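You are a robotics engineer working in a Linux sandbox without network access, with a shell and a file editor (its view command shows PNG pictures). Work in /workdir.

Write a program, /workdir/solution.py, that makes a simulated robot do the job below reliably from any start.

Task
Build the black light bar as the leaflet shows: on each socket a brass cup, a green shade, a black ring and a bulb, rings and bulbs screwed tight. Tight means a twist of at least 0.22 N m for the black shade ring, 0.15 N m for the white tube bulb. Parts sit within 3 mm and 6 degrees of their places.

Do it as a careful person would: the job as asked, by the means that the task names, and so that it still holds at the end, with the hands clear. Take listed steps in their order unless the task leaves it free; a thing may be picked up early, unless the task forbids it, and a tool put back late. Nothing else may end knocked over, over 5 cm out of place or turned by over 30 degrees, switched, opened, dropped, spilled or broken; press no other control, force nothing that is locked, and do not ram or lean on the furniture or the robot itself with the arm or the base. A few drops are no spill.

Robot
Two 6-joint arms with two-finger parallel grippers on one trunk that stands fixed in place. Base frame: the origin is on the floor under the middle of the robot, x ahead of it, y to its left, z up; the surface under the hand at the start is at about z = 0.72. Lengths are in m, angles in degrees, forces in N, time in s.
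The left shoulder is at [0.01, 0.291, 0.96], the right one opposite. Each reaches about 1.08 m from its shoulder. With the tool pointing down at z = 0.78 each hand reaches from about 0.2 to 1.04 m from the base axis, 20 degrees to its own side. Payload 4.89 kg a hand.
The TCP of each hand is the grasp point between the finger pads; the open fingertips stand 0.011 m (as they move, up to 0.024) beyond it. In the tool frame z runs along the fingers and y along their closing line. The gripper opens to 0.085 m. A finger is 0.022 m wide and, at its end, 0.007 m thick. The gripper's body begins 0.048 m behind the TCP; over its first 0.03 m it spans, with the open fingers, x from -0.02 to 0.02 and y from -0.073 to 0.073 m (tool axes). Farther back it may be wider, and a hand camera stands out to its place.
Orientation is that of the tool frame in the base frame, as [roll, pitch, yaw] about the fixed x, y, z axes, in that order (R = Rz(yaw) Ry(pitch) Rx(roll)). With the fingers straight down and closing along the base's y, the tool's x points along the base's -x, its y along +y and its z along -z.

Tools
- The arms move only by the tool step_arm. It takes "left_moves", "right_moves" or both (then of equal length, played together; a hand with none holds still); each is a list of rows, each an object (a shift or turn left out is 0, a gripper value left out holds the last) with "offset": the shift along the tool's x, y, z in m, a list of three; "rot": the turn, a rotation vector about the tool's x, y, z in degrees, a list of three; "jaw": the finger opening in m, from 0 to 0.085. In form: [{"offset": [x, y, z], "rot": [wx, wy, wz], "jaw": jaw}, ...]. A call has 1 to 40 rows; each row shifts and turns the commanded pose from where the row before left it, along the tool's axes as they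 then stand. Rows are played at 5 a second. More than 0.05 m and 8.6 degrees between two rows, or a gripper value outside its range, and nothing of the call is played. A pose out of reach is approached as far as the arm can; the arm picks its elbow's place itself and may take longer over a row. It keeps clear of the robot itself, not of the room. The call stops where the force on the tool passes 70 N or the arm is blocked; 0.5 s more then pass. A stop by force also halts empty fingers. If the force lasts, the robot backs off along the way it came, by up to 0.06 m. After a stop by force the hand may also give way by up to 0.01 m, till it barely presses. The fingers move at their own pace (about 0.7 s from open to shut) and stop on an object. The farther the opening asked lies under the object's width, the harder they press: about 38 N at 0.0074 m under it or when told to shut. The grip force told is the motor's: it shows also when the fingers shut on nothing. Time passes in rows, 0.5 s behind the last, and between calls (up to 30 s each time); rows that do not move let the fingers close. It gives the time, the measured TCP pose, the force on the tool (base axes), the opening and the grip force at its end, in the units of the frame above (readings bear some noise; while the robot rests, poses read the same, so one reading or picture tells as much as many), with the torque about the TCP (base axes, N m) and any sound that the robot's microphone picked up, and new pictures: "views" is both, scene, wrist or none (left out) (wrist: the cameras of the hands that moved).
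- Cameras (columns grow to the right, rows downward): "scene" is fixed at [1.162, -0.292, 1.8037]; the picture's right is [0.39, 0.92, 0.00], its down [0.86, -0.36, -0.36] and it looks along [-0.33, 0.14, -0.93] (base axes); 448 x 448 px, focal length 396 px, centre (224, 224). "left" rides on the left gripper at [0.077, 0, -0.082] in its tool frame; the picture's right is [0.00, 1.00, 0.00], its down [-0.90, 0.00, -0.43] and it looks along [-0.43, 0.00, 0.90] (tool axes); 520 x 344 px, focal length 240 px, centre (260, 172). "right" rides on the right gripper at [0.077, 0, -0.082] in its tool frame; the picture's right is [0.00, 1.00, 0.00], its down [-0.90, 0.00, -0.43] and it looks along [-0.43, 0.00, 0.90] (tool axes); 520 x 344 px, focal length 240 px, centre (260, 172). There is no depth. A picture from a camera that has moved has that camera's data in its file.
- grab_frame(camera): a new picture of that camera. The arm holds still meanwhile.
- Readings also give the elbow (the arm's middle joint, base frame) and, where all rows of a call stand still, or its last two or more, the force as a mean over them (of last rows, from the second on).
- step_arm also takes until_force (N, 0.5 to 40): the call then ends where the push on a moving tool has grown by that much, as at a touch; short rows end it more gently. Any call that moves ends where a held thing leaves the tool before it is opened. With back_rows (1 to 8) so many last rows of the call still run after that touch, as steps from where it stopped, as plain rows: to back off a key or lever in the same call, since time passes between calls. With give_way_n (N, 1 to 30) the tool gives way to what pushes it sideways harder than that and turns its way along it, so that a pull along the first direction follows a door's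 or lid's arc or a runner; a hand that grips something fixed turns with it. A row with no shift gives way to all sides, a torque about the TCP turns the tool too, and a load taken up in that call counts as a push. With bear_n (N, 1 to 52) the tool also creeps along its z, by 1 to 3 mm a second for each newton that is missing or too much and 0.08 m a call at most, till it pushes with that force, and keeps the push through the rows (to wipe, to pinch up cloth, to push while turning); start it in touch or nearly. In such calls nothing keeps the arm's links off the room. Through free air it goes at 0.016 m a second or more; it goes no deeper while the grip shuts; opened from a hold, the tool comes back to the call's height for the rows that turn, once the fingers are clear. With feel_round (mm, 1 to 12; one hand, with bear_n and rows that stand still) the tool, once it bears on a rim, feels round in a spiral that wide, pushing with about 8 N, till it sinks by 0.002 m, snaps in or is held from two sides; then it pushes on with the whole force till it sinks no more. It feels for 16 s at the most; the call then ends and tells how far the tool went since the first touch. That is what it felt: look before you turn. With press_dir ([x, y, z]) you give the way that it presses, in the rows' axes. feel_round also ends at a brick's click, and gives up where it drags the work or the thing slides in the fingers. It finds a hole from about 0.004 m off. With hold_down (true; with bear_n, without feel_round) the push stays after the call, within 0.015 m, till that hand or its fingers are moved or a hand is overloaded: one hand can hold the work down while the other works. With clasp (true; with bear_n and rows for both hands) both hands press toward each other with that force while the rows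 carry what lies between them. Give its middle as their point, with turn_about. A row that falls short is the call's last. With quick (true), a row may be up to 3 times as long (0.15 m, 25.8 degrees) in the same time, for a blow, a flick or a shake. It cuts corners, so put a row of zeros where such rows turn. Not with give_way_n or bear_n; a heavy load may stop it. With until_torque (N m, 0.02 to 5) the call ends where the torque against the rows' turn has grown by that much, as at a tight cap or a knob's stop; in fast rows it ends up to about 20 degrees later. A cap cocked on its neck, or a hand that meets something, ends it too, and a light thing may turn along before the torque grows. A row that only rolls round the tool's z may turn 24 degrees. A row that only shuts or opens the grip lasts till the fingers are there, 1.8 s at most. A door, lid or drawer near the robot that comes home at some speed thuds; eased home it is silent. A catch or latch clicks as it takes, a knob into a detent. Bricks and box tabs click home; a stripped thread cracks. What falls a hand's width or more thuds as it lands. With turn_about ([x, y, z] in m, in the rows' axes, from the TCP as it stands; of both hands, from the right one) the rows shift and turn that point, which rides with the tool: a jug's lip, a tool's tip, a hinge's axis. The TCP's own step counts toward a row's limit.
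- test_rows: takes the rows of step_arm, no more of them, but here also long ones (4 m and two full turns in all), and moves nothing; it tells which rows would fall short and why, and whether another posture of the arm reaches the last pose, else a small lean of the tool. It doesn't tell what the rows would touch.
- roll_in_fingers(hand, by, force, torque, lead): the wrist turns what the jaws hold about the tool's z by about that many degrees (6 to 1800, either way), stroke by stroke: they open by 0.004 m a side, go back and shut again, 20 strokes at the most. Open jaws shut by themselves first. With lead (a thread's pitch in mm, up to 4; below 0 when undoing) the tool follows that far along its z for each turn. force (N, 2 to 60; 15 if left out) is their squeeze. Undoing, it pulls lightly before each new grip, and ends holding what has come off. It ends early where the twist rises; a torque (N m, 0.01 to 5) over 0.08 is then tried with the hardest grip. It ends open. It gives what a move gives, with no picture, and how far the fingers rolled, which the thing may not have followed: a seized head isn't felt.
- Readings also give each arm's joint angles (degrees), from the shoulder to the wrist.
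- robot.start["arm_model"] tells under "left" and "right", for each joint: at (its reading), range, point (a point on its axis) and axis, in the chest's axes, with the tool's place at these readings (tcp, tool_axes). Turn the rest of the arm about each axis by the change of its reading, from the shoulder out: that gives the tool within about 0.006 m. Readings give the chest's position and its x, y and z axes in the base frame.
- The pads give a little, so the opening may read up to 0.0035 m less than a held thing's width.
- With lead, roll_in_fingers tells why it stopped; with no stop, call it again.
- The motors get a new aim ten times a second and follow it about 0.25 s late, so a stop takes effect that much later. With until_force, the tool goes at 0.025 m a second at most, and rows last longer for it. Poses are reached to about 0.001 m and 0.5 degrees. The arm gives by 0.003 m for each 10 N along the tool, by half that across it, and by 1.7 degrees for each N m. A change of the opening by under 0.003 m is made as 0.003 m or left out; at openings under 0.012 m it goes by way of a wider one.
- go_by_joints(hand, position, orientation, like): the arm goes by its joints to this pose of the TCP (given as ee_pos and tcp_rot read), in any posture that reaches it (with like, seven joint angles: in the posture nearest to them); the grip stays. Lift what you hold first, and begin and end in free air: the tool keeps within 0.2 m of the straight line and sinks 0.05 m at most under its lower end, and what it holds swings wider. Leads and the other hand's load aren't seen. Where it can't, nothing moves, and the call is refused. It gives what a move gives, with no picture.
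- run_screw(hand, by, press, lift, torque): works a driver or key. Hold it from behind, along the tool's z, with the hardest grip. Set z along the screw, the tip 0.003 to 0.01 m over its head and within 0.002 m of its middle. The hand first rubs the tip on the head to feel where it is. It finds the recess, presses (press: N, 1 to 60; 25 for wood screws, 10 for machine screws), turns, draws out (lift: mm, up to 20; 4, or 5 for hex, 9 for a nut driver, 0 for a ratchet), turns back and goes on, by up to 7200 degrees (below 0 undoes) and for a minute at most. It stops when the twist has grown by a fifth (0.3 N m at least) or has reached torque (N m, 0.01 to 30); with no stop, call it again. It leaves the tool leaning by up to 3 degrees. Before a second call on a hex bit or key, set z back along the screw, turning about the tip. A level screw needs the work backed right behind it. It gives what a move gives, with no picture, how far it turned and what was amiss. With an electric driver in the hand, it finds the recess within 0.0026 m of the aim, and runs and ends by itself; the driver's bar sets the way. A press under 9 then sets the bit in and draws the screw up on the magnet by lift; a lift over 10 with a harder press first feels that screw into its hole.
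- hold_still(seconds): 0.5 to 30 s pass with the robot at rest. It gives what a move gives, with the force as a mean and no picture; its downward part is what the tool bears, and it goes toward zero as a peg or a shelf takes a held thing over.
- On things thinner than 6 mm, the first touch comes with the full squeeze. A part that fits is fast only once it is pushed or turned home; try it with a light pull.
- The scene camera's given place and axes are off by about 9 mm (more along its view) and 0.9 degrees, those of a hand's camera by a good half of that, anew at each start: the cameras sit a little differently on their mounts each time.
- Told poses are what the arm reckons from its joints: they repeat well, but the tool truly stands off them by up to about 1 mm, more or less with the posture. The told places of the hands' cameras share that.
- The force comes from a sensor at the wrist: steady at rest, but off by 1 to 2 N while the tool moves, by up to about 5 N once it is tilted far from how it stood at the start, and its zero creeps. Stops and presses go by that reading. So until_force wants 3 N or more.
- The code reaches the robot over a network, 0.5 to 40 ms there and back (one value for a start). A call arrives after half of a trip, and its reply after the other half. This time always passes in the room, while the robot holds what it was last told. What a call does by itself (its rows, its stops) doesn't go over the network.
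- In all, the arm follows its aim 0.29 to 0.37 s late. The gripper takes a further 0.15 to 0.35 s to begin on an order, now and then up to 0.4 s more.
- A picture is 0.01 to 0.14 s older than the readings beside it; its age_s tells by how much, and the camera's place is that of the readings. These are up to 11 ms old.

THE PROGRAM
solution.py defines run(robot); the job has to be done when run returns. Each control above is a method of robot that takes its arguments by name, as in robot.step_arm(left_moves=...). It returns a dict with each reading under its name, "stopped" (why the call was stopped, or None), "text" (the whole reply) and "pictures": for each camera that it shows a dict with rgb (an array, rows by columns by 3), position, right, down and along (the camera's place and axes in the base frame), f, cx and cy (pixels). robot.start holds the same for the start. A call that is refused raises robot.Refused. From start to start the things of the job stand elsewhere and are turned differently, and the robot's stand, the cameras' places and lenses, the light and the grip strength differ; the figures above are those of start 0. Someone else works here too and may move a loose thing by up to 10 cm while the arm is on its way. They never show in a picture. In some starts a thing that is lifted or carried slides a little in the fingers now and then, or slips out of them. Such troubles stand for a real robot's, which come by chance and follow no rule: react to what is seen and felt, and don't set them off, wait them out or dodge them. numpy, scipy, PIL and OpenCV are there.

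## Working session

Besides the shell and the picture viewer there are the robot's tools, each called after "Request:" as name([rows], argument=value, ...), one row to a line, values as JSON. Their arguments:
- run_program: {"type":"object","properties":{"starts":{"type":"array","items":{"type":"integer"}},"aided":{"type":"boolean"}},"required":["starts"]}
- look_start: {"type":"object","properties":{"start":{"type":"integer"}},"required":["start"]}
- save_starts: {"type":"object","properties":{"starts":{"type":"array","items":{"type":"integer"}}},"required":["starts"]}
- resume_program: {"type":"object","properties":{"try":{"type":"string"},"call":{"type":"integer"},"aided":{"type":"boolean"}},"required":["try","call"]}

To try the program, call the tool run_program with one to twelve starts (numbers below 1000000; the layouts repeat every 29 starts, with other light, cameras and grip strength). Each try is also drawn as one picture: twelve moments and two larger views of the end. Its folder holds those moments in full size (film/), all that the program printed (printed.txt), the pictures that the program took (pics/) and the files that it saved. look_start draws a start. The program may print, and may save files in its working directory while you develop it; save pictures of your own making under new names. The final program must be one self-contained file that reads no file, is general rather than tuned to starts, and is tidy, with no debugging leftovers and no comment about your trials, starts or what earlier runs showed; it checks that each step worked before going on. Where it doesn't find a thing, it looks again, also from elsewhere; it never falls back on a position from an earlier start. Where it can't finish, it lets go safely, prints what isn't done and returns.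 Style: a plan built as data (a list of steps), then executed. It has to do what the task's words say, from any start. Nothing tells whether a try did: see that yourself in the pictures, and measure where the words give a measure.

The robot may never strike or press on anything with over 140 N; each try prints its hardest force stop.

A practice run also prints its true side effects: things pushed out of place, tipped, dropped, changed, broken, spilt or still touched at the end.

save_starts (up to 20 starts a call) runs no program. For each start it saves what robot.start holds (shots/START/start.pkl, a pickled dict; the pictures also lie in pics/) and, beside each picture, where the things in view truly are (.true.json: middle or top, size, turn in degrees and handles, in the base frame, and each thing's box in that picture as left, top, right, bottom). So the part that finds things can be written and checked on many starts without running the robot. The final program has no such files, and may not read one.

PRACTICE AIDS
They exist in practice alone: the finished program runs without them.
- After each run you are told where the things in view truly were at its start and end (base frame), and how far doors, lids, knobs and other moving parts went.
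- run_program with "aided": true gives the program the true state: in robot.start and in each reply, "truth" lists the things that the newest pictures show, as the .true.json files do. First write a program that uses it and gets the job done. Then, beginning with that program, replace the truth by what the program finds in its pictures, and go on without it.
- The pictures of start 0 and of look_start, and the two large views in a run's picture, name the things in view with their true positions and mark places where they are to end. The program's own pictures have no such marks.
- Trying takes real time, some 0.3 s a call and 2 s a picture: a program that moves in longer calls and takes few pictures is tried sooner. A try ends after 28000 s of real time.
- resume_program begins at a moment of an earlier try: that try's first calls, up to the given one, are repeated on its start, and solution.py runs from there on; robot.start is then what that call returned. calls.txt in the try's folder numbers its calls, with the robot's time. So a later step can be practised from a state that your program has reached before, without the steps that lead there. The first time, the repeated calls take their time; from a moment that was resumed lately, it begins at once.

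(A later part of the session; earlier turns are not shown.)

View /workdir/runs/049_start1066/film.png

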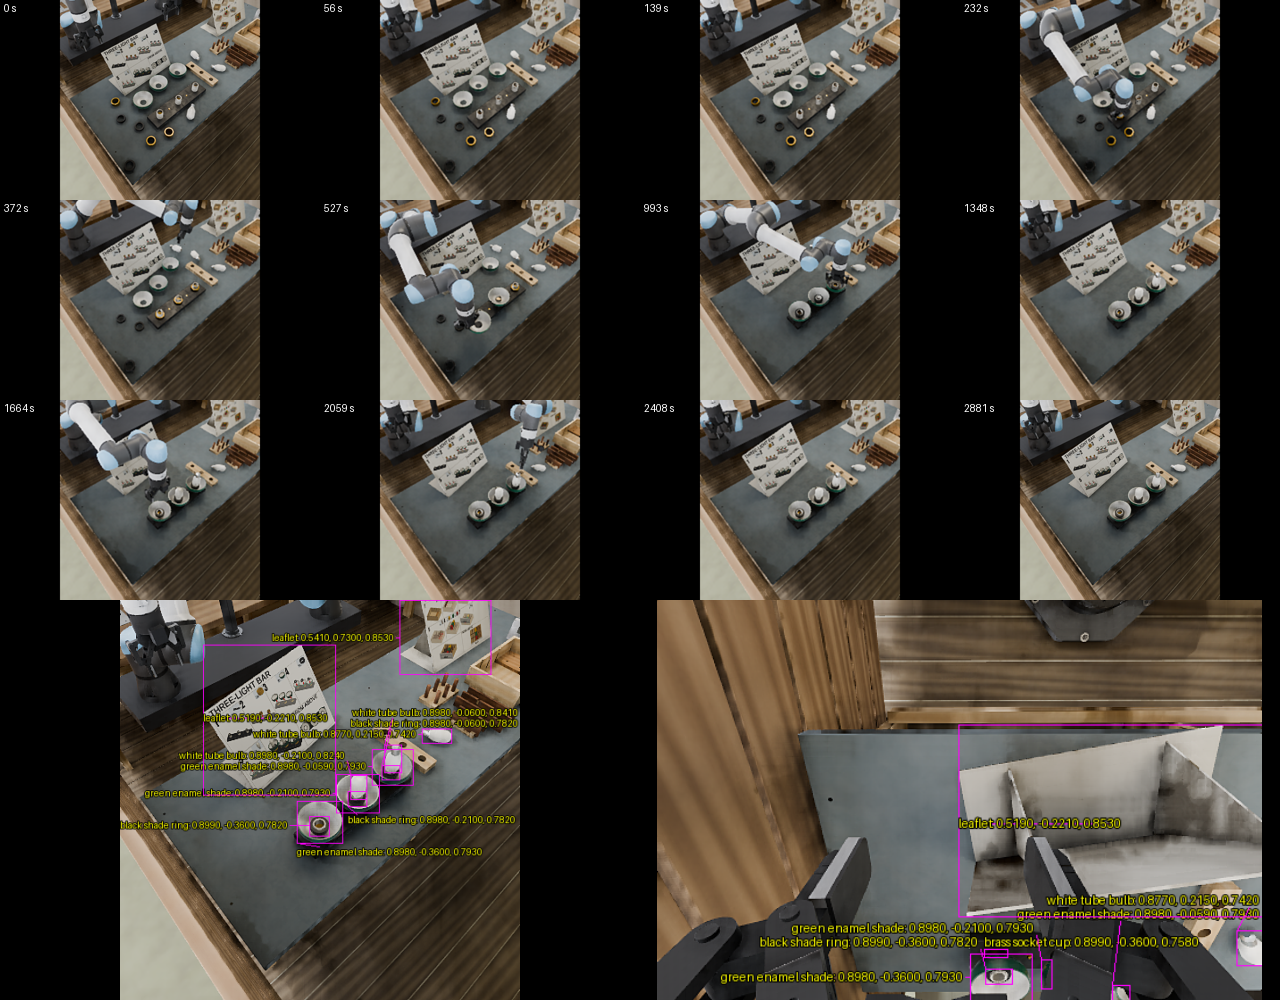

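```bash
cd /workdir; grep -n roll_in runs/049_start1066/calls.txt; ls runs/049_start1066/pics | grep -c png; ls runs/049_start1066/pics | grep png | tr '\n' ' '; sed -n 300,345p runs/049_start1066/calls.txt | tr '\n' ';'; cat hooks/resume.py
```

```text
200:200 705.6 s roll_in_fingers
201:201 718.0 s roll_in_fingers
223:223 844.4 s roll_in_fingers
224:224 856.8 s roll_in_fingers
247:247 993.1 s roll_in_fingers
248:248 1005.4 s roll_in_fingers
273:273 1149.9 s roll_in_fingers
274:274 1163.3 s roll_in_fingers
222
000_left.png 000_right.png 000_scene.png 008_left.png 010_left.png 013_left.png 016_left.png 020_right.png 023_right.png 025_right.png 028_right.png 034_left.png 037_left.png 039_left.png 043_left.png 045_left.png 048_left.png 053_right.png 055_right.png 058_right.png 060_right.png 063_right.png 065_right.png 068_right.png 072_right.png 080_right.png 087_right.png 090_right.png 098_right.png 105_right.png 108_right.png 115_right.png 123_right.png 127_right.png 142_right.png 149_right.png 156_right.png 159_right.png 165_left.png 167_left.png 169_left.png 171_left.png 175_right.png 177_right.png 179_right.png 181_right.png 186_right.png 193_right.png 200_right.png 203_right.png 210_right.png 216_right.png 221_right.png 228_right.png 235_right.png 246_right.png 254_right.png 260_right.png 271_right.png 278_right.png 284_right.png 297_right.png 304_right.png 311_right.png 326_left.png 333_left.png 340_left.png 343_left.png 348_left.png 350_left.png 352_left.png 354_left.png 357_right.png 359_right.png 362_right.png 364_right.png 367_right.png 370_left.png 374_right.png 376_right.png 378_right.png 380_right.png 382_right.png 384_right.png 386_right.png 389_left.png 393_right.png 395_right.png 397_right.png 400_left.png 403_right.png 406_left.png 408_left.png 410_left.png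 412_left.png 417_right.png 419_right.png 426_left.png 428_left.png 430_left.png 432_left.png 436_right.png 438_right.png 440_right.png 442_right.png 445_right.png 448_left.png 452_right.png 454_right.png 456_right.png 458_right.png 460_right.png 462_right.png 464_right.png 467_left.png 470_right.png 473_left.png 477_right.png 480_left.png 483_right.png 486_left.png 488_left.png 490_left.png 492_left.png 496_right.png 498_right.png 507_left.png 509_left.png 511_left.png 513_left.png 516_right.png 518_right.png 520_right.png 522_right.png 527_right.png 534_left.png 536_left.png 538_left.png 540_left.png 543_right.png 545_right.png 547_right.png 549_right.png 552_right.png 556_left.png 559_right.png 561_right.png 563_right.png 565_right.png 567_right.png 569_right.png 571_right.png 574_left.png 577_right.png 579_right.png 581_right.png 583_right.png 587_right.png 590_left.png 592_left.png 594_left.png 596_left.png 601_right.png 603_right.png 610_left.png 612_left.png 614_left.png 616_left.png 619_right.png 621_right.png 624_right.png 626_right.png 629_right.png 632_left.png 635_right.png 637_right.png 639_right.png 641_right.png 643_right.png 645_right.png 647_right.png 651_left.png 654_right.png 656_right.png 658_right.png 661_left.png 664_right.png 667_left.png 669_left.png 671_left.png 673_left.png 678_right.png 680_right.png 688_left.png 690_left.png 692_left.png 694_left.png 697_right.png 699_right.png 701_right.png 703_right.png 706_right.png 709_left.png 712_right.png 715_right.png 717_right.png 719_right.png 721_right.png 723_right.png 725_right.png 728_left.png 731_right.png 734_left.png 737_right.png 740_left.png 743_right.png 746_left.png 748_left.png 750_left.png 752_left.png 758_right.png 760_right.png 300 1244.3 s step_arm;301 1245.3 s step_arm;302 1248.6 s step_arm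;303 1249.6 s step_arm;304 1252.9 s step_arm;305 1253.9 s step_arm;306 1257.8 s step_arm;307 1258.8 s step_arm;308 1263.7 s step_arm;309 1267.3 s step_arm;310 1268.4 s step_arm;311 1271.8 s step_arm;312 1272.9 s step_arm;313 1276.1 s step_arm;314 1277.2 s step_arm;315 1281.0 s step_arm;316 1282.1 s step_arm;317 1286.9 s step_arm;318 1323.6 s step_arm;319 1324.6 s step_arm;320 1331.4 s step_arm;321 1339.1 s step_arm;322 1340.1 s step_arm;323 1348.0 s step_arm;324 1353.7 s step_arm;325 1354.8 s step_arm;326 1362.2 s step_arm;327 1363.2 s step_arm;328 1370.8 s step_arm;329 1371.9 s step_arm;330 1376.0 s step_arm;331 1377.0 s step_arm;332 1381.6 s step_arm;333 1382.6 s step_arm;334 1386.6 s step_arm;335 1387.6 s step_arm;336 1393.5 s step_arm;337 1394.5 s step_arm;338 1400.9 s step_arm;339 1407.3 s step_arm;340 1408.4 s step_arm;341 1416.1 s step_arm;342 1419.7 s step_arm;343 1420.8 s step_arm;344 1427.9 s step_arm;345 1428.9 s step_arm;# development: continue from the state of an earlier run
import glob as _glob,re as _re
def restore(job,rdir,call):
    def ld(f): d=pickle.load(open(f,'rb'));d['n']=int(_re.findall(r'(\d+)\.pkl',f)[0]);return d
    ds=[ld(f) for f in sorted(_glob.glob(f'/workdir/runs/{rdir}/view*.pkl'))];_S['n']=call
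    first=[d for d in ds if np.abs(d['mount']-np.eye(4)).max()>0 and d['picture']['rgb'].shape[1]!=448][0]
    last=[d for d in ds if d['n']<=max(call,first['n'])][-1]
    for d in ds:
        p=d['picture']
        if p['rgb'].shape[1]==448: job.eyes.mount.pose=d['mount'];continue
        k=int(np.argmin([np.linalg.norm(h[1][:3,3]-p['position']) for h in d['hands']]));h=job.hands[k]
        if np.abs(d['mount']-np.eye(4)).max()>0: h.mount.pose=d['mount']
        h.view=View.__new__(View);_vinit(h.view,p,h.mount,d['shields']);h.camera=np.linalg.inv(d['hands'][k][1])@h.view.told
    job.eyes.views=[]
    for d,m in zip(ds[:3],[job.eyes.mount]+[h.mount for h in job.hands]):
        v=View.__new__(View);_vinit(v,d['picture'],m,d['shields']);job.eyes.views.append(v)
    job.room.things=[Thing(**t) for t in first['state']];job.eyes.map_table();job.room.things=[Thing(**t) for t in last['state']]
    job.room.doubt=0.0
```

```bash
cd /workdir; md5sum solution.py final_v7.py; wc -l src/*.py
```

```text
9a9552f800830011d67e749f25d02228  solution.py
9a9552f800830011d67e749f25d02228  final_v7.py
   307 src/a_shapes.py
   256 src/b_arm.py
   364 src/c_plan.py
   378 src/d_vision.py
   188 src/e_hand.py
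   367 src/f_survey.py
   292 src/g_job.py
  2152 total
[ctx9] FINAL built = src_v7; md5 9a9552f800830011d67e749f25d02228  -
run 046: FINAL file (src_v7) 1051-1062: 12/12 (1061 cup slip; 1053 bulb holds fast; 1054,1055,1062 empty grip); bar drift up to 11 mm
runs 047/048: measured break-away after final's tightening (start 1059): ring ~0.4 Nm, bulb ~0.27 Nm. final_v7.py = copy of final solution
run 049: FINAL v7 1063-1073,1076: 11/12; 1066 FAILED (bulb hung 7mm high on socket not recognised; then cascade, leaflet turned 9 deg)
```

```bash
cd /workdir; cat runs/049_start1066/printed.txt; ls runs/049_start1066 runs/049_start1066/film; sed -n 265,345p runs/049_start1066/calls.txt | cut -c1-220
```

```text
Trouble with 'put on the second shade': a shade is not where it was thought to be.
Trouble with 'put on the second bulb': the bulb is not on its socket.
Trouble with 'put on the second bulb': a bulb is nowhere to be seen.
Trouble with 'put on the second bulb': no free way for the right arm.
Trouble with 'put on the second bulb': a bulb is not where it was thought to be.
Trouble with 'put on the second bulb': index 0 is out of bounds for axis 0 with size 0.
Trouble with 'put on the second bulb': a bulb is nowhere to be seen.
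Trouble with 'put on the second bulb': a bulb is nowhere to be seen.
Not done: put on the second bulb; screw the second bulb tight; put on the third bulb; screw the third bulb tight; move the hands clear.
runs/049_start1066:
calls.txt
film
film.png
pics
printed.txt
solution.py

runs/049_start1066/film:
00_0s.png
01_56s.png
02_139s.png
03_232s.png
04_372s.png
05_527s.png
06_993s.png
07_1348s.png
08_1664s.png
09_2059s.png
10_2408s.png
11_2881s.png
265 1055.5 s step_arm
266 1056.5 s step_arm
267 1058.4 s step_arm
268 1060.2 s step_arm
269 1066.1 s step_arm
270 1067.9 s step_arm
271 1069.6 s step_arm
272 1072.0 s step_arm
273 1149.9 s roll_in_fingers
274 1163.3 s roll_in_fingers
275 1166.1 s step_arm
276 1173.9 s step_arm
277 1176.2 s step_arm
278 1177.7 s step_arm
279 1182.5 s step_arm
280 1183.6 s step_arm
281 1185.9 s step_arm
282 1189.6 s step_arm
283 1191.8 s step_arm
284 1195.7 s step_arm
285 1204.4 s step_arm
286 1208.8 s step_arm
287 1209.9 s step_arm
288 1212.2 s step_arm
289 1214.0 s step_arm
290 1216.7 s step_arm
291 1218.7 s step_arm
292 1220.9 s step_arm
293 1222.0 s step_arm
294 1223.8 s step_arm
295 1227.8 s step_arm
296 1228.9 s step_arm
297 1231.1 s step_arm
298 1233.0 s step_arm
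299 1240.6 s step_arm
300 1244.3 s step_arm
301 1245.3 s step_arm
302 1248.6 s step_arm
303 1249.6 s step_arm
304 1252.9 s step_arm
305 1253.9 s step_arm
306 1257.8 s step_arm
307 1258.8 s step_arm
308 1263.7 s step_arm
309 1267.3 s step_arm
310 1268.4 s step_arm
311 1271.8 s step_arm
312 1272.9 s step_arm
313 1276.1 s step_arm
314 1277.2 s step_arm
315 1281.0 s step_arm
316 1282.1 s step_arm
317 1286.9 s step_arm
318 1323.6 s step_arm
319 1324.6 s step_arm
320 1331.4 s step_arm
321 1339.1 s step_arm
322 1340.1 s step_arm
323 1348.0 s step_arm
324 1353.7 s step_arm
325 1354.8 s step_arm
326 1362.2 s step_arm
327 1363.2 s step_arm
328 1370.8 s step_arm
329 1371.9 s step_arm
330 1376.0 s step_arm
331 1377.0 s step_arm
332 1381.6 s step_arm
333 1382.6 s step_arm
334 1386.6 s step_arm
335 1387.6 s step_arm
336 1393.5 s step_arm
337 1394.5 s step_arm
338 1400.9 s step_arm
339 1407.3 s step_arm
340 1408.4 s step_arm
341 1416.1 s step_arm
342 1419.7 s step_arm
343 1420.8 s step_arm
344 1427.9 s step_arm
345 1428.9 s step_arm
```

```bash
cd /workdir; cat src/a_shapes.py src/b_arm.py
```

```text
"""Build the three-light bar: on every socket a cup, a shade, a ring and a bulb.

The hand cameras, calibrated on the sockets, show where everything is. Grasps and
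paths are chosen against a model of the room, parts are seated by feel, and every
step is checked before the next.
Lengths are in metres, angles in degrees, poses are 4x4 matrices in the base frame.
"""

from copy import copy
from dataclasses import dataclass, field
from itertools import combinations, permutations, product
from typing import NamedTuple

import cv2
import numpy as np
from scipy.spatial.transform import Rotation

X, Y, Z = np.eye(3)
TABLE = 0.72
SOCKETS = (-0.15, 0.0, 0.15)
SOCKET_TOP = 0.074
BLOCK_HOLES = (-0.085, 0.0, 0.085)


class Trouble(Exception):
    """A step did not go as planned."""


# --------------------------------------------------------------------------- poses

def unit(vectors):
    return vectors / np.maximum(np.linalg.norm(vectors, axis=-1, keepdims=True), 1e-12)


def frame(axes=np.eye(3), origin=(0.0, 0.0, 0.0)):
    axes, origin = np.asarray(axes, float), np.asarray(origin, float)
    pose = np.zeros(np.broadcast_shapes(axes.shape[:-2], origin.shape[:-1]) + (4, 4))
    pose[..., :3, :3], pose[..., :3, 3], pose[..., 3, 3] = axes, origin, 1.0
    return pose


def shift(offset):
    return frame(origin=offset)


def turn(axis, degrees):
    return frame(Rotation.from_rotvec(np.multiply.outer(np.radians(degrees), axis)).as_matrix())


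def place(pose, points):
    """Points given in the pose's frame, in the outer frame."""
    return np.asarray(points) @ pose[:3, :3].T + pose[:3, 3]


def local(pose, points):
    """Points given in the outer frame, in the pose's frame."""
    return (np.asarray(points) - pose[:3, 3]) @ pose[:3, :3]


def angle(a, b):
    return np.degrees(np.arccos(np.clip(unit(a) @ unit(b), -1.0, 1.0)))


def swing(a, b):
    """The shortest turn that takes direction a to direction b."""
    return turn(unit(np.cross(a, b)), angle(a, b))


def about(point, motion):
    return shift(point) @ motion @ shift(-np.asarray(point))


def gap(a, b):
    """Distance and angle between two poses."""
    turned = Rotation.from_matrix(a[:3, :3].T @ b[:3, :3]).magnitude()
    return np.linalg.norm(a[:3, 3] - b[:3, 3]), np.degrees(turned)


# -------------------------------------------------------------------------- shapes

# How the inner side of an edge differs from its outer side, as weights on log(r, g, b).
BRIGHT = np.array([1.0, 1.0, 1.0]) / 3
DARK = -BRIGHT
WARM = np.array([0.6, 0.0, -0.6])
EITHER = np.zeros(3)


class Edges(NamedTuple):
    """Points on edges, with the edge's run, its outer side and its colour step."""
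    points: np.ndarray
    runs: np.ndarray
    outs: np.ndarray
    cues: np.ndarray

    @staticmethod
    def join(pieces):
        return Edges(*(np.concatenate([np.broadcast_to(p[i], p[0].shape) for p in pieces]) for i in range(4)))

    def only(self, which):
        return Edges(*(column[which] for column in self))


def spokes(angles):
    return np.stack([np.cos(angles), np.sin(angles), np.zeros_like(angles)], -1)


COMPASS = spokes(np.arange(8) * np.pi / 4)


def circle_edges(radius, height, side, cue):
    radial = spokes(np.linspace(0, 2 * np.pi, 48, endpoint=False))
    return radius * radial + height * Z, np.cross(Z, radial), side * radial, cue


class Lathe:
    """A solid of revolution about z; outer runs up its outside, inner back down its inside."""

    CELL = 0.0005

    def __init__(self, outer, inner, cue, circles=(), at=(0, 0, 0)):
        self.outer, self.cue, self.at = np.array(outer, float), cue, np.array(at, float)
        self.circles = [circle_edges(*circle) for circle in circles]
        section = np.array(list(outer) + list(inner), float)
        self.corner = np.array([-0.02, section[:, 1].min() - 0.03])
        size = np.ceil((section.max(0) + 0.03 - self.corner) / self.CELL).astype(int)
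        section[section[:, 0] == 0, 0] = self.corner[0]
        solid = np.zeros(size[::-1], np.uint8)
        cv2.fillPoly(solid, [np.rint((section - self.corner) / self.CELL).astype(np.int32)], 1)
        outside, inside = (cv2.distanceTransform(m, cv2.DIST_L2, cv2.DIST_MASK_PRECISE) for m in (1 - solid, solid))
        self.field = (outside - np.maximum(inside - 1, 0)).T * self.CELL

    def distance(self, points):
        points = points - self.at
        cell = (np.stack([np.hypot(points[..., 0], points[..., 1]), points[..., 2]], -1) - self.corner) / self.CELL
        inside = np.clip(cell, 0, np.array(self.field.shape) - 1)
        index = np.rint(inside).astype(int)
        near, beyond = self.field[index[..., 0], index[..., 1]], np.linalg.norm(cell - inside, axis=-1) * self.CELL
        return np.where(beyond > 0, np.hypot(near + beyond * 0.8, beyond * 0.6), near)

    def edges(self, eye):
        eye = eye - self.at
        runs = np.diff(self.outer, axis=0)
        normals = np.vstack([(0, -1), unit(runs[:, ::-1] * (1, -1)), (0, 1)])
        pieces = list(self.circles)
        for (radius, height), below, above in zip(self.outer, normals, normals[1:]):
            if below[0] * above[1] > below[1] * above[0]:
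                points, along, radial, _ = circle_edges(radius, height, 1, self.cue)
                faces = [n[0] * radial + n[1] * Z for n in (below, above)]
                front = [((eye - points) * face).sum(1) > 0 for face in faces]
                rim = front[0] != front[1]
                pieces.append((points[rim], along[rim], (faces[0] + faces[1])[rim], self.cue))
        bearing, away = np.arctan2(eye[1], eye[0]), max(np.hypot(eye[0], eye[1]), 1e-9)
        for start, run, (out, up) in zip(self.outer, runs, normals[1:]):
            cosine = (start[0] - up / out * (eye[2] - start[1])) / away
            if abs(cosine) < 1:
                count = int(np.hypot(*run) / 0.003) + 1
                rings = start + run * ((np.arange(count) + 0.5) / count)[:, None]
                for radial in spokes(bearing + np.arccos(cosine) * np.array([1, -1])):
                    pieces.append((rings[:, :1] * radial + rings[:, 1:] * Z, run[0] * radial + run[1] * Z,
                                   out * radial + up * Z, self.cue))
        edges = Edges.join(pieces)
        return edges._replace(points=edges.points + self.at)


class Box:
    """A box; its edges are its outline as seen from the eye, and the circles on its top."""

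    def __init__(self, half, pose, cue=None, holes=()):
        self.half, self.pose, self.cue, self.holes = np.array(half, float), pose, cue, holes

    def distance(self, points):
        over = np.abs(local(self.pose, points)) - self.half
        return np.linalg.norm(np.maximum(over, 0), axis=-1) + np.minimum(over.max(-1), 0)

    def edges(self, eye):
        eye, axes = local(self.pose, eye), np.eye(3)
        pieces = [(np.zeros((0, 3)), X, X, EITHER)]
        for run in range(3 if self.cue is not None else 0):
            a, b = axes[run - 1], axes[run - 2]
            along = np.arange(-self.half[run] + 0.006, self.half[run] - 0.005, 0.01)[:, None] * axes[run]
            for one, two in ((a, b), (a, -b), (-a, b), (-a, -b)):
                corner = (one + two) * self.half
                if ((eye - corner) @ one > 0) != ((eye - corner) @ two > 0):
                    pieces.append((corner + along, axes[run], one + two, self.cue))
        for centre, radius in self.holes:
            points, along, radial, cue = circle_edges(radius, self.half[2], 1, DARK)
            pieces.append(((points + centre)[::3], along[::3], radial[::3], cue))
        points, runs, outs, cues = Edges.join(pieces)
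        return Edges(place(self.pose, points), runs @ self.pose[:3, :3].T, outs @ self.pose[:3, :3].T, cues)


def socket_shape(offset):
    return Lathe([(0.019, 0.025), (0.0188, 0.072), (0.018, SOCKET_TOP)],
                 [(0.0138, SOCKET_TOP), (0.0138, 0.052), (0, 0.052), (0, 0.025)],
                 BRIGHT, [(0.0138, SOCKET_TOP, -1, BRIGHT)], at=(offset, 0, 0))


class Kind(NamedTuple):
    """A sort of thing: its solids, its middle's height, its reach from there, its search grid."""
    solids: list
    middle: float
    size: float
    grid: float
    turn_step: float


KINDS = {
    "cup": Kind([Lathe([(0.0265, 0.0008), (0.0266, 0.0243), (0.0253, 0.026)], [(0.0197, 0.026), (0.0197, 0)],
                       WARM, [(0.0197, 0.026, -1, EITHER), (0.0199, 0, -1, WARM)])], 0.013, 0.031, 0.0035, 15),
    "shade": Kind([Lathe([(0.038, 0), (0.052, 0.008), (0.0607, 0.02), (0.0626, 0.03), (0.0625, 0.043)],
                         [(0.06, 0.044), (0.06, 0.031), (0.057, 0.021), (0.049, 0.01), (0.037, 0.003),
                          (0.02, 0.003), (0.02, 0)],
                         EITHER, [(0.0598, 0.044, 1, BRIGHT), (0.0201, 0.0025, -1, BRIGHT)])], 0.022, 0.067, 0.007, 15),
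    "ring": Kind([Lathe([(0.0272, 0.0005), (0.0272, 0.0154)], [(0.0192, 0.016), (0.0192, 0)],
                        DARK, [(0.0271, 0.0154, 1, EITHER), (0.0192, 0.0158, -1, EITHER), (0.0193, 0.0002, -1, DARK)])],
                 0.008, 0.029, 0.0035, 15),
    "bulb": Kind([Lathe([(0.009, 0.0012), (0.0126, 0.005), (0.0128, 0.024), (0.0138, 0.028), (0.0225, 0.046),
                         (0.0225, 0.087), (0.0154, 0.098), (0.0086, 0.1025)], [(0, 0.103), (0, 0)],
                        BRIGHT)], 0.0515, 0.054, 0.007, 18),
    "bar": Kind([Box((0.21, 0.05, 0.0125), shift((0, 0, 0.0125)))] + [socket_shape(s) for s in SOCKETS],
                0.037, 0.22, 0.008, 4),
    "socket": Kind([socket_shape(0)], 0.05, 0.032, 0.0035, 360),
    "block": Kind([Box((0.125, 0.03, 0.012), shift((0, 0, 0.012)), WARM, [((h, 0, 0), 0.014) for h in BLOCK_HOLES])],
                  0.012, 0.13, 0.01, 6),
    "leaflet": Kind([Box((0.21, 0.151, 0.002), shift((0, -0.022, 0.133)) @ turn(X, 60.6), BRIGHT),
                     Box((0.21, 0.096, 0.002), shift((0, 0, 0.002))),
                     Box((0.14, 0.04, 0.08), shift((0, 0.05, 0.08)))], 0.133, 0.27, 0.016, 6),
}


@dataclass(eq=False)
class Thing:
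    """A thing in the room. Its pose is at the middle of its foot, with z along its axis."""
    kind: str
    pose: np.ndarray
    proven: bool = False                        # whether a hand's camera has shown it well
    socket: int = None                          # the socket that it is on
    seated: bool = False                        # whether it sits there as it should
    refused: set = field(default_factory=set)   # the sockets whose thread doesn't take it
    rolled: float = 0.0                         # how far it has been screwed
    tight: bool = False

    @property
    def axis(self):
        return self.pose[:3, 2]

    @property
    def middle(self):
        return place(self.pose, KINDS[self.kind].middle * Z)

    @property
    def dim(self):
        """Whether it is a black ring on the table, whose edges are too faint to know it by."""
        return self.kind == "ring" and self.middle[2] < TABLE + 0.03

    def distance(self, points):
        points = local(self.pose, points)
        return np.min([solid.distance(points) for solid in KINDS[self.kind].solids], axis=0)

    def edges(self, eye):
        """The edges that show from the eye, their outs square to the line of sight."""
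        points, runs, outs, cues = Edges.join([s.edges(local(self.pose, eye)) for s in KINDS[self.kind].solids])
        points, runs, outs = place(self.pose, points), runs @ self.pose[:3, :3].T, outs @ self.pose[:3, :3].T
        across = unit(np.cross(runs, points - eye))
        if self.kind == "bulb" and self.pose[2, 3] > TABLE + 0.035:     # it may stand before a shade that is whiter
            cues = 0 * cues
        return Edges(points, runs, across * np.sign((across * outs).sum(1))[:, None], cues)

    def balls(self):
        """Centres and radii of balls that cover a part."""
        if self.kind == "bulb":
            heights, radii = np.array([(0.012, 0.015), (0.032, 0.018), (0.05, 0.023), (0.066, 0.023), (0.081, 0.024)]).T
            return place(self.pose, heights[:, None] * Z), radii
        bands = {"cup": [(0.021, 0.006, 0.008), (0.021, 0.02, 0.008)], "ring": [(0.021, 0.008, 0.009)],
                 "shade": [(0.032, 0.009, 0.011), (0.048, 0.019, 0.012), (0.054, 0.036, 0.011)]}[self.kind]
        radial = spokes(np.linspace(0, 2 * np.pi, 14, endpoint=False))
        centres = np.concatenate([r * radial + h * Z for r, h, _ in bands])
        return place(self.pose, centres), np.repeat([b[2] for b in bands], len(radial))


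def lying(kind):
    """The pose of a part that lies on its side on the table, with its middle over the origin."""
    height, tilt = {"bulb": (0.022, 93), "cup": (0.027, 90), "ring": (0.027, 90)}[kind]
    return shift((0, 0, TABLE + height)) @ turn(Y, tilt) @ shift(-KINDS[kind].middle * Z)


STANDING = shift(TABLE * Z)


def yawed(kind, rest, span=360):
    return turn(Z, np.arange(0.0, span, KINDS[kind].turn_step)) @ rest


def usual_rests(kind):
    """The poses in which a thing is laid out on the table."""
    if kind in ("block", "leaflet"):
        return yawed(kind, STANDING, 180 if kind == "block" else 360)
    return yawed(kind, lying(kind)) if kind == "bulb" else STANDING[None]


def slants(kind):
    """Poses at every slant in which a part may stay when it has fallen onto something, a little over the table."""
    tilts = {"shade": (0, 20, 40), "bulb": (68, 90, 112)}.get(kind, (0, 25, 47, 68, 90))
    step = 18 if kind == "bulb" else 26
    axes = [turn(Z, yaw) @ turn(Y, tilt) for tilt in tilts
            for yaw in np.linspace(0, 360, int(360 / step * np.sin(np.radians(tilt))) + 1, endpoint=False)]
    return shift((TABLE + 0.035) * Z) @ np.array(axes) @ shift(-KINDS[kind].middle * Z)


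# ----------------------------------------------------------------------- arm model

def finger_tip(jaw):
    """How far the fingertips stand beyond the TCP at this opening."""
    return np.sqrt(0.0571 ** 2 - (jaw / 2 - 0.005) ** 2) - 0.0325


def hand_balls(jaw):
    """Balls that cover the hand, in the tool frame: x, y, z, radius and the room that each needs."""
    face, tip = jaw / 2, finger_tip(jaw)
    finger = [(x, face + 0.0037, tip - back, 0.0037, 0.0012) for x in (-0.008, 0, 0.008) for back in (0.003, 0.011)]
    finger += [(x, face + 0.007, tip - 0.019, 0.0075, 0.0015) for x in (-0.005, 0.005)]
    finger += [(0, face + 0.011, tip - 0.033, 0.013, 0.002), (0, face + 0.015, tip - 0.05, 0.018, 0.0012),
               (0, 0.036 + 0.2 * jaw, -0.064, 0.021, 0.005), (0, 0.02, -0.069, 0.021, 0.002),
               (0, 0.038, -0.088, 0.026, 0.006)]
    body = [(0, 0, z, 0.042, 0.008) for z in (-0.105, -0.135, -0.17, -0.205)]
    lug = [(-0.04, 0, -0.098, 0.026, 0.004), (-0.035, 0, -0.125, 0.026, 0.004)]
    camera = [(0.077, 0, -0.092, 0.028, 0.006), (0.05, 0, -0.11, 0.018, 0.006)]
    return np.array(finger + [(x, -y, z, r, m) for x, y, z, r, m in finger] + body + lug + camera)


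class Arm:
    """Kinematics of one arm, elbow up. The left arm is the mirror image of the right one."""

    UPPER, FORE, INSET, LINK, REACH = 0.425, 0.392, 0.134, 0.1, 0.242
    LOW = np.array([-60, -80, 8, -40, 22, -171])
    HIGH = np.array([100, 100, 156, 235, 158, 171])
    PARKED = np.array([-30.0, -28.0, 120.0, 92.0, 90.0, -30.0])
    LONG_LINKS = 15     # so many of its balls cover the upper arm and the forearm

    def __init__(self, side, base):
        self.side, self.base = side, np.array(base, float)
        self.mirror = np.array([1.0, -1.0 if side == "left" else 1.0, 1.0])

    def joints(self, poses):
        """Joint angles for tool poses; a pose that is out of reach gives angles out of range."""
        axes = poses[..., :3, :3] * np.outer(self.mirror, self.mirror)
        x, z = axes[..., 0], axes[..., 2]
        wrist = (poses[..., :3, 3] - self.base) * self.mirror - self.REACH * z
        inset = np.minimum(self.INSET / np.hypot(wrist[..., 0], wrist[..., 1]), 1)
        q1 = np.arctan2(wrist[..., 1], wrist[..., 0]) - np.arcsin(inset)
        ahead = spokes(q1)
        inward = np.cross(Z, ahead)
        link = unit(np.cross(z, inward))
        end = wrist - self.LINK * link
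        out, up = (end * ahead).sum(-1), end[..., 2]
        bend = (out ** 2 + up ** 2 - self.UPPER ** 2 - self.FORE ** 2) / (2 * self.UPPER * self.FORE)
        q3 = np.where(inset < 1, np.arccos(np.clip(bend, -1, 1)), np.pi)
        q2 = np.arctan2(out, up) - np.arctan2(self.FORE * np.sin(q3), self.UPPER + self.FORE * np.cos(q3))
        q4 = q2 + q3 + np.arctan2(link[..., 2], (link * ahead).sum(-1))
        q5 = np.arccos(np.clip((z * inward).sum(-1), -1, 1))
        q6 = np.arctan2((np.cross(x, link) * z).sum(-1), -(link * x).sum(-1))
        return np.degrees(np.stack([q1, q2, q3, q4, q5, q6], -1))

    def skeleton(self, joints):
        """Tool poses, and the elbow, the forearm's end, the arm's inward side and the wrist link."""
        q1, q2, q3, q4, q5, q6 = (np.radians(joints[..., i, None]) for i in range(6))
        ahead = spokes(q1[..., 0])
        inward = np.cross(Z, ahead)
        elbow = self.UPPER * (np.sin(q2) * ahead + np.cos(q2) * Z)
        end = elbow + self.FORE * (np.sin(q2 + q3) * ahead + np.cos(q2 + q3) * Z)
        link = np.cos(q4 - q2 - q3) * ahead + np.sin(q4 - q2 - q3) * Z
        z = np.cos(q5) * inward + np.sin(q5) * np.cross(inward, link)
        x = -np.cos(q6) * link - np.sin(q6) * np.cross(z, link)
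        tcp = end + self.INSET * inward + self.LINK * link + self.REACH * z
        m = self.mirror
        axes = np.stack([x, np.cross(z, x), z], -1) * np.outer(m, m)
        return frame(axes, self.base + tcp * m), self.base + elbow * m, self.base + end * m, inward * m, link * m

    def tool(self, joints):
        return self.skeleton(joints)[0]

    def in_range(self, joints):
        return ((joints >= self.LOW) & (joints <= self.HIGH)).all(-1)

    def balls(self, joints, hand):
        """Balls round arm and hand: their centres and their radii with the room they need; and the hand's room."""
        tool, elbow, end, inward, link = self.skeleton(joints)
        wrist = end + self.INSET * inward
        upper = [(0.4, 0.054, 0), (0.55, 0.054, 0), (0.7, 0.054, 0), (0.85, 0.054, 0.016), (0.97, 0.059, 0.023)]
        fore = [(0.14, 0.044, 0.018), (0.26, 0.044, 0.008)] + [(t, 0.044, 0) for t in (0.38, 0.5, 0.62, 0.74, 0.86)]
        arm = [(self.base + (elbow - self.base) * t + 0.138 * inward, *size) for t, *size in upper]
        arm += [(elbow + inward * v, 0.059, 0.011) for v in (0.02, 0.085)]
        arm += [(elbow + (end - elbow) * t + 0.007 * inward, *size) for t, *size in fore]
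        arm += [(end + inward * v, 0.048, bulge) for v, bulge in ((-0.013, 0.006), (0.025, 0.017), (0.09, 0.008))]
        arm += [(wrist + link * d, 0.047, 0.008) for d in (-0.015, 0.045, 0.1)]
        arm += [(wrist + link * self.LINK - 0.02 * tool[..., :3, 2], 0.046, 0.006)]
        carried = np.einsum("...ij,nj->...ni", tool[..., :3, :3], hand[:, :3]) + tool[..., None, :3, 3]
        links = np.stack([ball[0] for ball in arm], -2)
        radii, bulges = np.array([ball[1:] for ball in arm]).T      # the housings touch farther out than the tubes
        large = hand[:, 3] > 0.01
        apart = np.linalg.norm(carried[..., large, None, :] - links[..., None, :self.LONG_LINKS, :], axis=-1)
        own = (apart - hand[large, 3, None] - radii[:self.LONG_LINKS]).min((-1, -2)) - 0.02
        return np.concatenate([links, carried], -2), np.r_[radii + bulges + 0.004, hand[:, 3] + hand[:, 4]], own


class Room:
    """What is known of the room: the things on the table, the places to keep out of, and spots of bare table."""

    SQUEEZE = 0.003     # so much of the room that a ball needs may be given up, at a cost

    def __init__(self, arms):
        self.arms = arms
        self.things, self.bounds, self.spots = [], [], np.zeros((0, 3))
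        self.doubt = 0.02       # how far off their places may be, as long as the cameras aren't calibrated
        self.hitches = []       # tool poses on the way to which a hand met something unforeseen
        self.stand = [Box((0.15, 0.7, 0.4), shift((0.06, 0, 0.41))), Box((0.07, 0.04, 0.6), shift((0.03, 0, 1.4)))]
        self.idle = {a.side: [b.balls(b.PARKED, hand_balls(0.085))[:2] for b in arms if b is not a][0] for a in arms}

    def all(self, kind):
        return [thing for thing in self.things if thing.kind == kind]

    def without(self, thing):
        return [other for other in self.things if other is not thing]

    def loose(self, kind):
        return [thing for thing in self.all(kind) if not thing.seated]

    def seated(self, kind):
        return [thing for thing in self.all(kind) if thing.seated]

    def on_table(self):
        return [thing for thing in self.things if thing.kind in PARTS and thing.socket is None]

    def in_the_way(self, part):
        """Whether a part is on a socket, or touches the bar or what is built on it."""
        centres, radii = part.balls()
        built = [thing for thing in self.things if thing.kind == "bar" or thing.socket is not None]
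        return part in built or any((thing.distance(centres) < radii + 0.001).any() for thing in built)

    def open_to(self, part):
        """The sockets that still need such a part and have not refused this one."""
        taken = {other.socket for other in self.all(part.kind) if other is not part}
        free = [socket for socket in range(len(SOCKETS)) if socket not in taken]
        return [socket for socket in free if socket not in part.refused] or free

    def note_refusal(self, part):
        """Its socket's thread doesn't take this part; if that leaves it no socket, earlier verdicts are doubted."""
        part.refused.add(part.socket)
        if part.refused.issuperset(self.open_to(part)):
            part.refused = {part.socket}

    @property
    def bar(self):
        return self.all("bar")[0]

    def seat(self, socket, height):
        """The upright pose on a socket's axis, this high over the table."""
        return self.bar.pose @ shift((SOCKETS[socket], 0, height))

    def move_bar(self, pose):
        """Put the bar somewhere else, with all that is on it."""
        motion = pose @ np.linalg.inv(self.bar.pose)
        for thing in self.things:
            if thing.kind == "bar" or thing.socket is not None:
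                thing.pose = motion @ thing.pose

    def space(self, centres, radii, without=()):
        """The room left around balls, as far as 0.03 m."""
        room = np.minimum(centres[..., 2] - TABLE - radii, 0.03)
        radii = np.broadcast_to(radii, room.shape)
        for box in self.bounds:
            room = np.minimum(room, box.distance(centres) - radii)
        for thing in self.things:
            if thing not in without:
                near = np.abs(centres - thing.middle).max(-1) < KINDS[thing.kind].size + radii + 0.03
                if near.any():
                    room[near] = np.minimum(room[near], thing.distance(centres[near]) - radii[near])
        return room

    def clearance(self, arm, joints, hand, without=()):
        """The least room around an arm in each of these postures; below zero where it would touch."""
        centres, radii, own = arm.balls(joints, hand)
        room = self.space(centres, radii + self.doubt, without).min(-1)
        bulky = radii > 0.03
        centres, radii = centres[..., bulky, :], radii[bulky]
        for box in self.stand:
            room = np.minimum(room, (box.distance(centres) - radii).min(-1))
        others, other_radii = self.idle[arm.side]
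        others, other_radii = others[other_radii > 0.03], other_radii[other_radii > 0.03]
        squares = (centres ** 2).sum(-1)[..., None] + (others ** 2).sum(-1) - 2 * centres @ others.T
        apart = np.sqrt(np.maximum(squares, 0)) - radii[:, None] - other_radii
        return np.minimum(np.minimum(room, own), apart.min((-1, -2)) - 0.01)

    def strain(self, arm, tracks, hand, without=()):
        """How awkward it is to pass through each row of tool poses; infinite where it can't be done."""
        joints = arm.joints(tracks)
        cost = np.full(len(tracks), np.inf)
        room, able = np.ones(tracks.shape[:2]), arm.in_range(joints).all(-1)
        for stage in range(tracks.shape[1]):
            if able.any():
                room[able, stage] = self.clearance(arm, joints[able, stage], hand, without)
                able &= room[:, stage] > -self.SQUEEZE
        q = joints[able]
        posture = (np.maximum(35 - q[..., 2], 0) / 25 + np.maximum(q[..., 2] - 140, 0) / 25
                   + np.maximum(np.abs(q[..., 4] - 90) - 35, 0) / 25 + (np.abs(q[..., 5]) / 170) ** 2 * 0.4)
        hemmed_in = np.maximum(1 - room[able, -1] / 0.014, 0)       # at the last pose, from which the arm travels on
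        squeezed = np.maximum(-room[able].min(-1) / self.SQUEEZE, 0)
        cost[able] = posture.max(-1) + self.tightness(arm, q, hand, without) + 2 * hemmed_in + 3 * squeezed
        for hitch in self.hitches:
            cost += 3 * (np.abs(tracks - hitch) * (1, 1, 1, 12) < 0.35).all((-1, -2)).any(-1)
        return cost

    def tightness(self, arm, joints, hand, without):
        """A cost that grows as anything but the table comes near the arm or the hand."""
        if not len(joints):
            return 0.0
        centres, radii, _ = arm.balls(joints[:, 0], hand)
        room = self.space(centres, radii, without)
        by_table = (radii < 0.02) & (np.abs(room - (centres[..., 2] - TABLE - radii)) < 1e-9)
        wanted = np.where(radii > 0.03, 0.03, 0.008)
        return 2 * (np.maximum(1 - np.where(by_table, 1, room) / wanted, 0) ** 2).max(-1)

    def passable(self, arm, start, end, hand, without, spare):
        """Whether the straight way in joint space keeps clear, with this much room to spare away from its ends."""
        way = np.linspace(start, end, int(np.abs(end - start).max() / 1.5) + 3)
        room = self.clearance(arm, way, hand, without)
        travel = np.linalg.norm(np.diff(arm.tool(way)[:, :3, 3], axis=0), axis=1)
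        gone = np.r_[0, np.cumsum(travel)]
        need = np.minimum(np.minimum(room[0] + 0.1 * gone, room[-1] + 0.1 * (gone[-1] - gone)) - 0.002, spare)
        return bool((room >= need).all())

    def route(self, arm, start, end, hand, without=()):
        """Joint postures that lead from start to end, by the lowest free way that is found."""
        def stops(joints):
            tool = arm.tool(joints)
            back = unit((arm.base - tool[:3, 3]) * (1, 1, 0))
            sides = [back * way for way in (0, 0.04, 0.1, 0.2, -0.03)]
            sides += [np.cross(Z, back) * way for way in (-0.03, 0.03)]
            moves = [(up, side) for up in (0.025, 0.05, 0.08, 0.12, 0.18, 0.26) for side in sides]
            vias = arm.joints(shift([up * Z + side for up, side in moves]) @ tool)
            costs = np.array([up + 0.7 * np.linalg.norm(side) for up, side in moves])[arm.in_range(vias)]
            vias = vias[arm.in_range(vias)]
            roomy = self.clearance(arm, vias, hand, without) > 0.011 if len(vias) else []
            return [(0.0, joints)] + list(zip(costs[roomy], vias[roomy]))

        known = {}

        def free(a, b, spare):
            key = (a.tobytes(), b.tobytes(), spare)
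            if key not in known:
                known[key] = a is b or self.passable(arm, a, b, hand, without, spare)
            return known[key]

        if free(start, end, 0.012):
            return [start, end]
        pairs = [(c + d, a, b) for (c, a), (d, b) in product(stops(start), stops(end))]
        pairs.sort(key=lambda pair: pair[0])
        upright = [[np.array([q1, -5, 85, 80, 90, (start[5] + end[5]) / 2])] for q1 in ((start[0] + end[0]) / 2, 10)]
        for spare, middle, (_, a, b) in product((0.012, 0.001), [[], *upright], pairs):
            way = [a, *middle, b]
            if free(start, a, spare) and free(b, end, spare) and all(free(p, q, 0.012) for p, q in zip(way, way[1:])):
                return [start, *way, end]
        raise Trouble(f"no free way for the {arm.side} arm")
```

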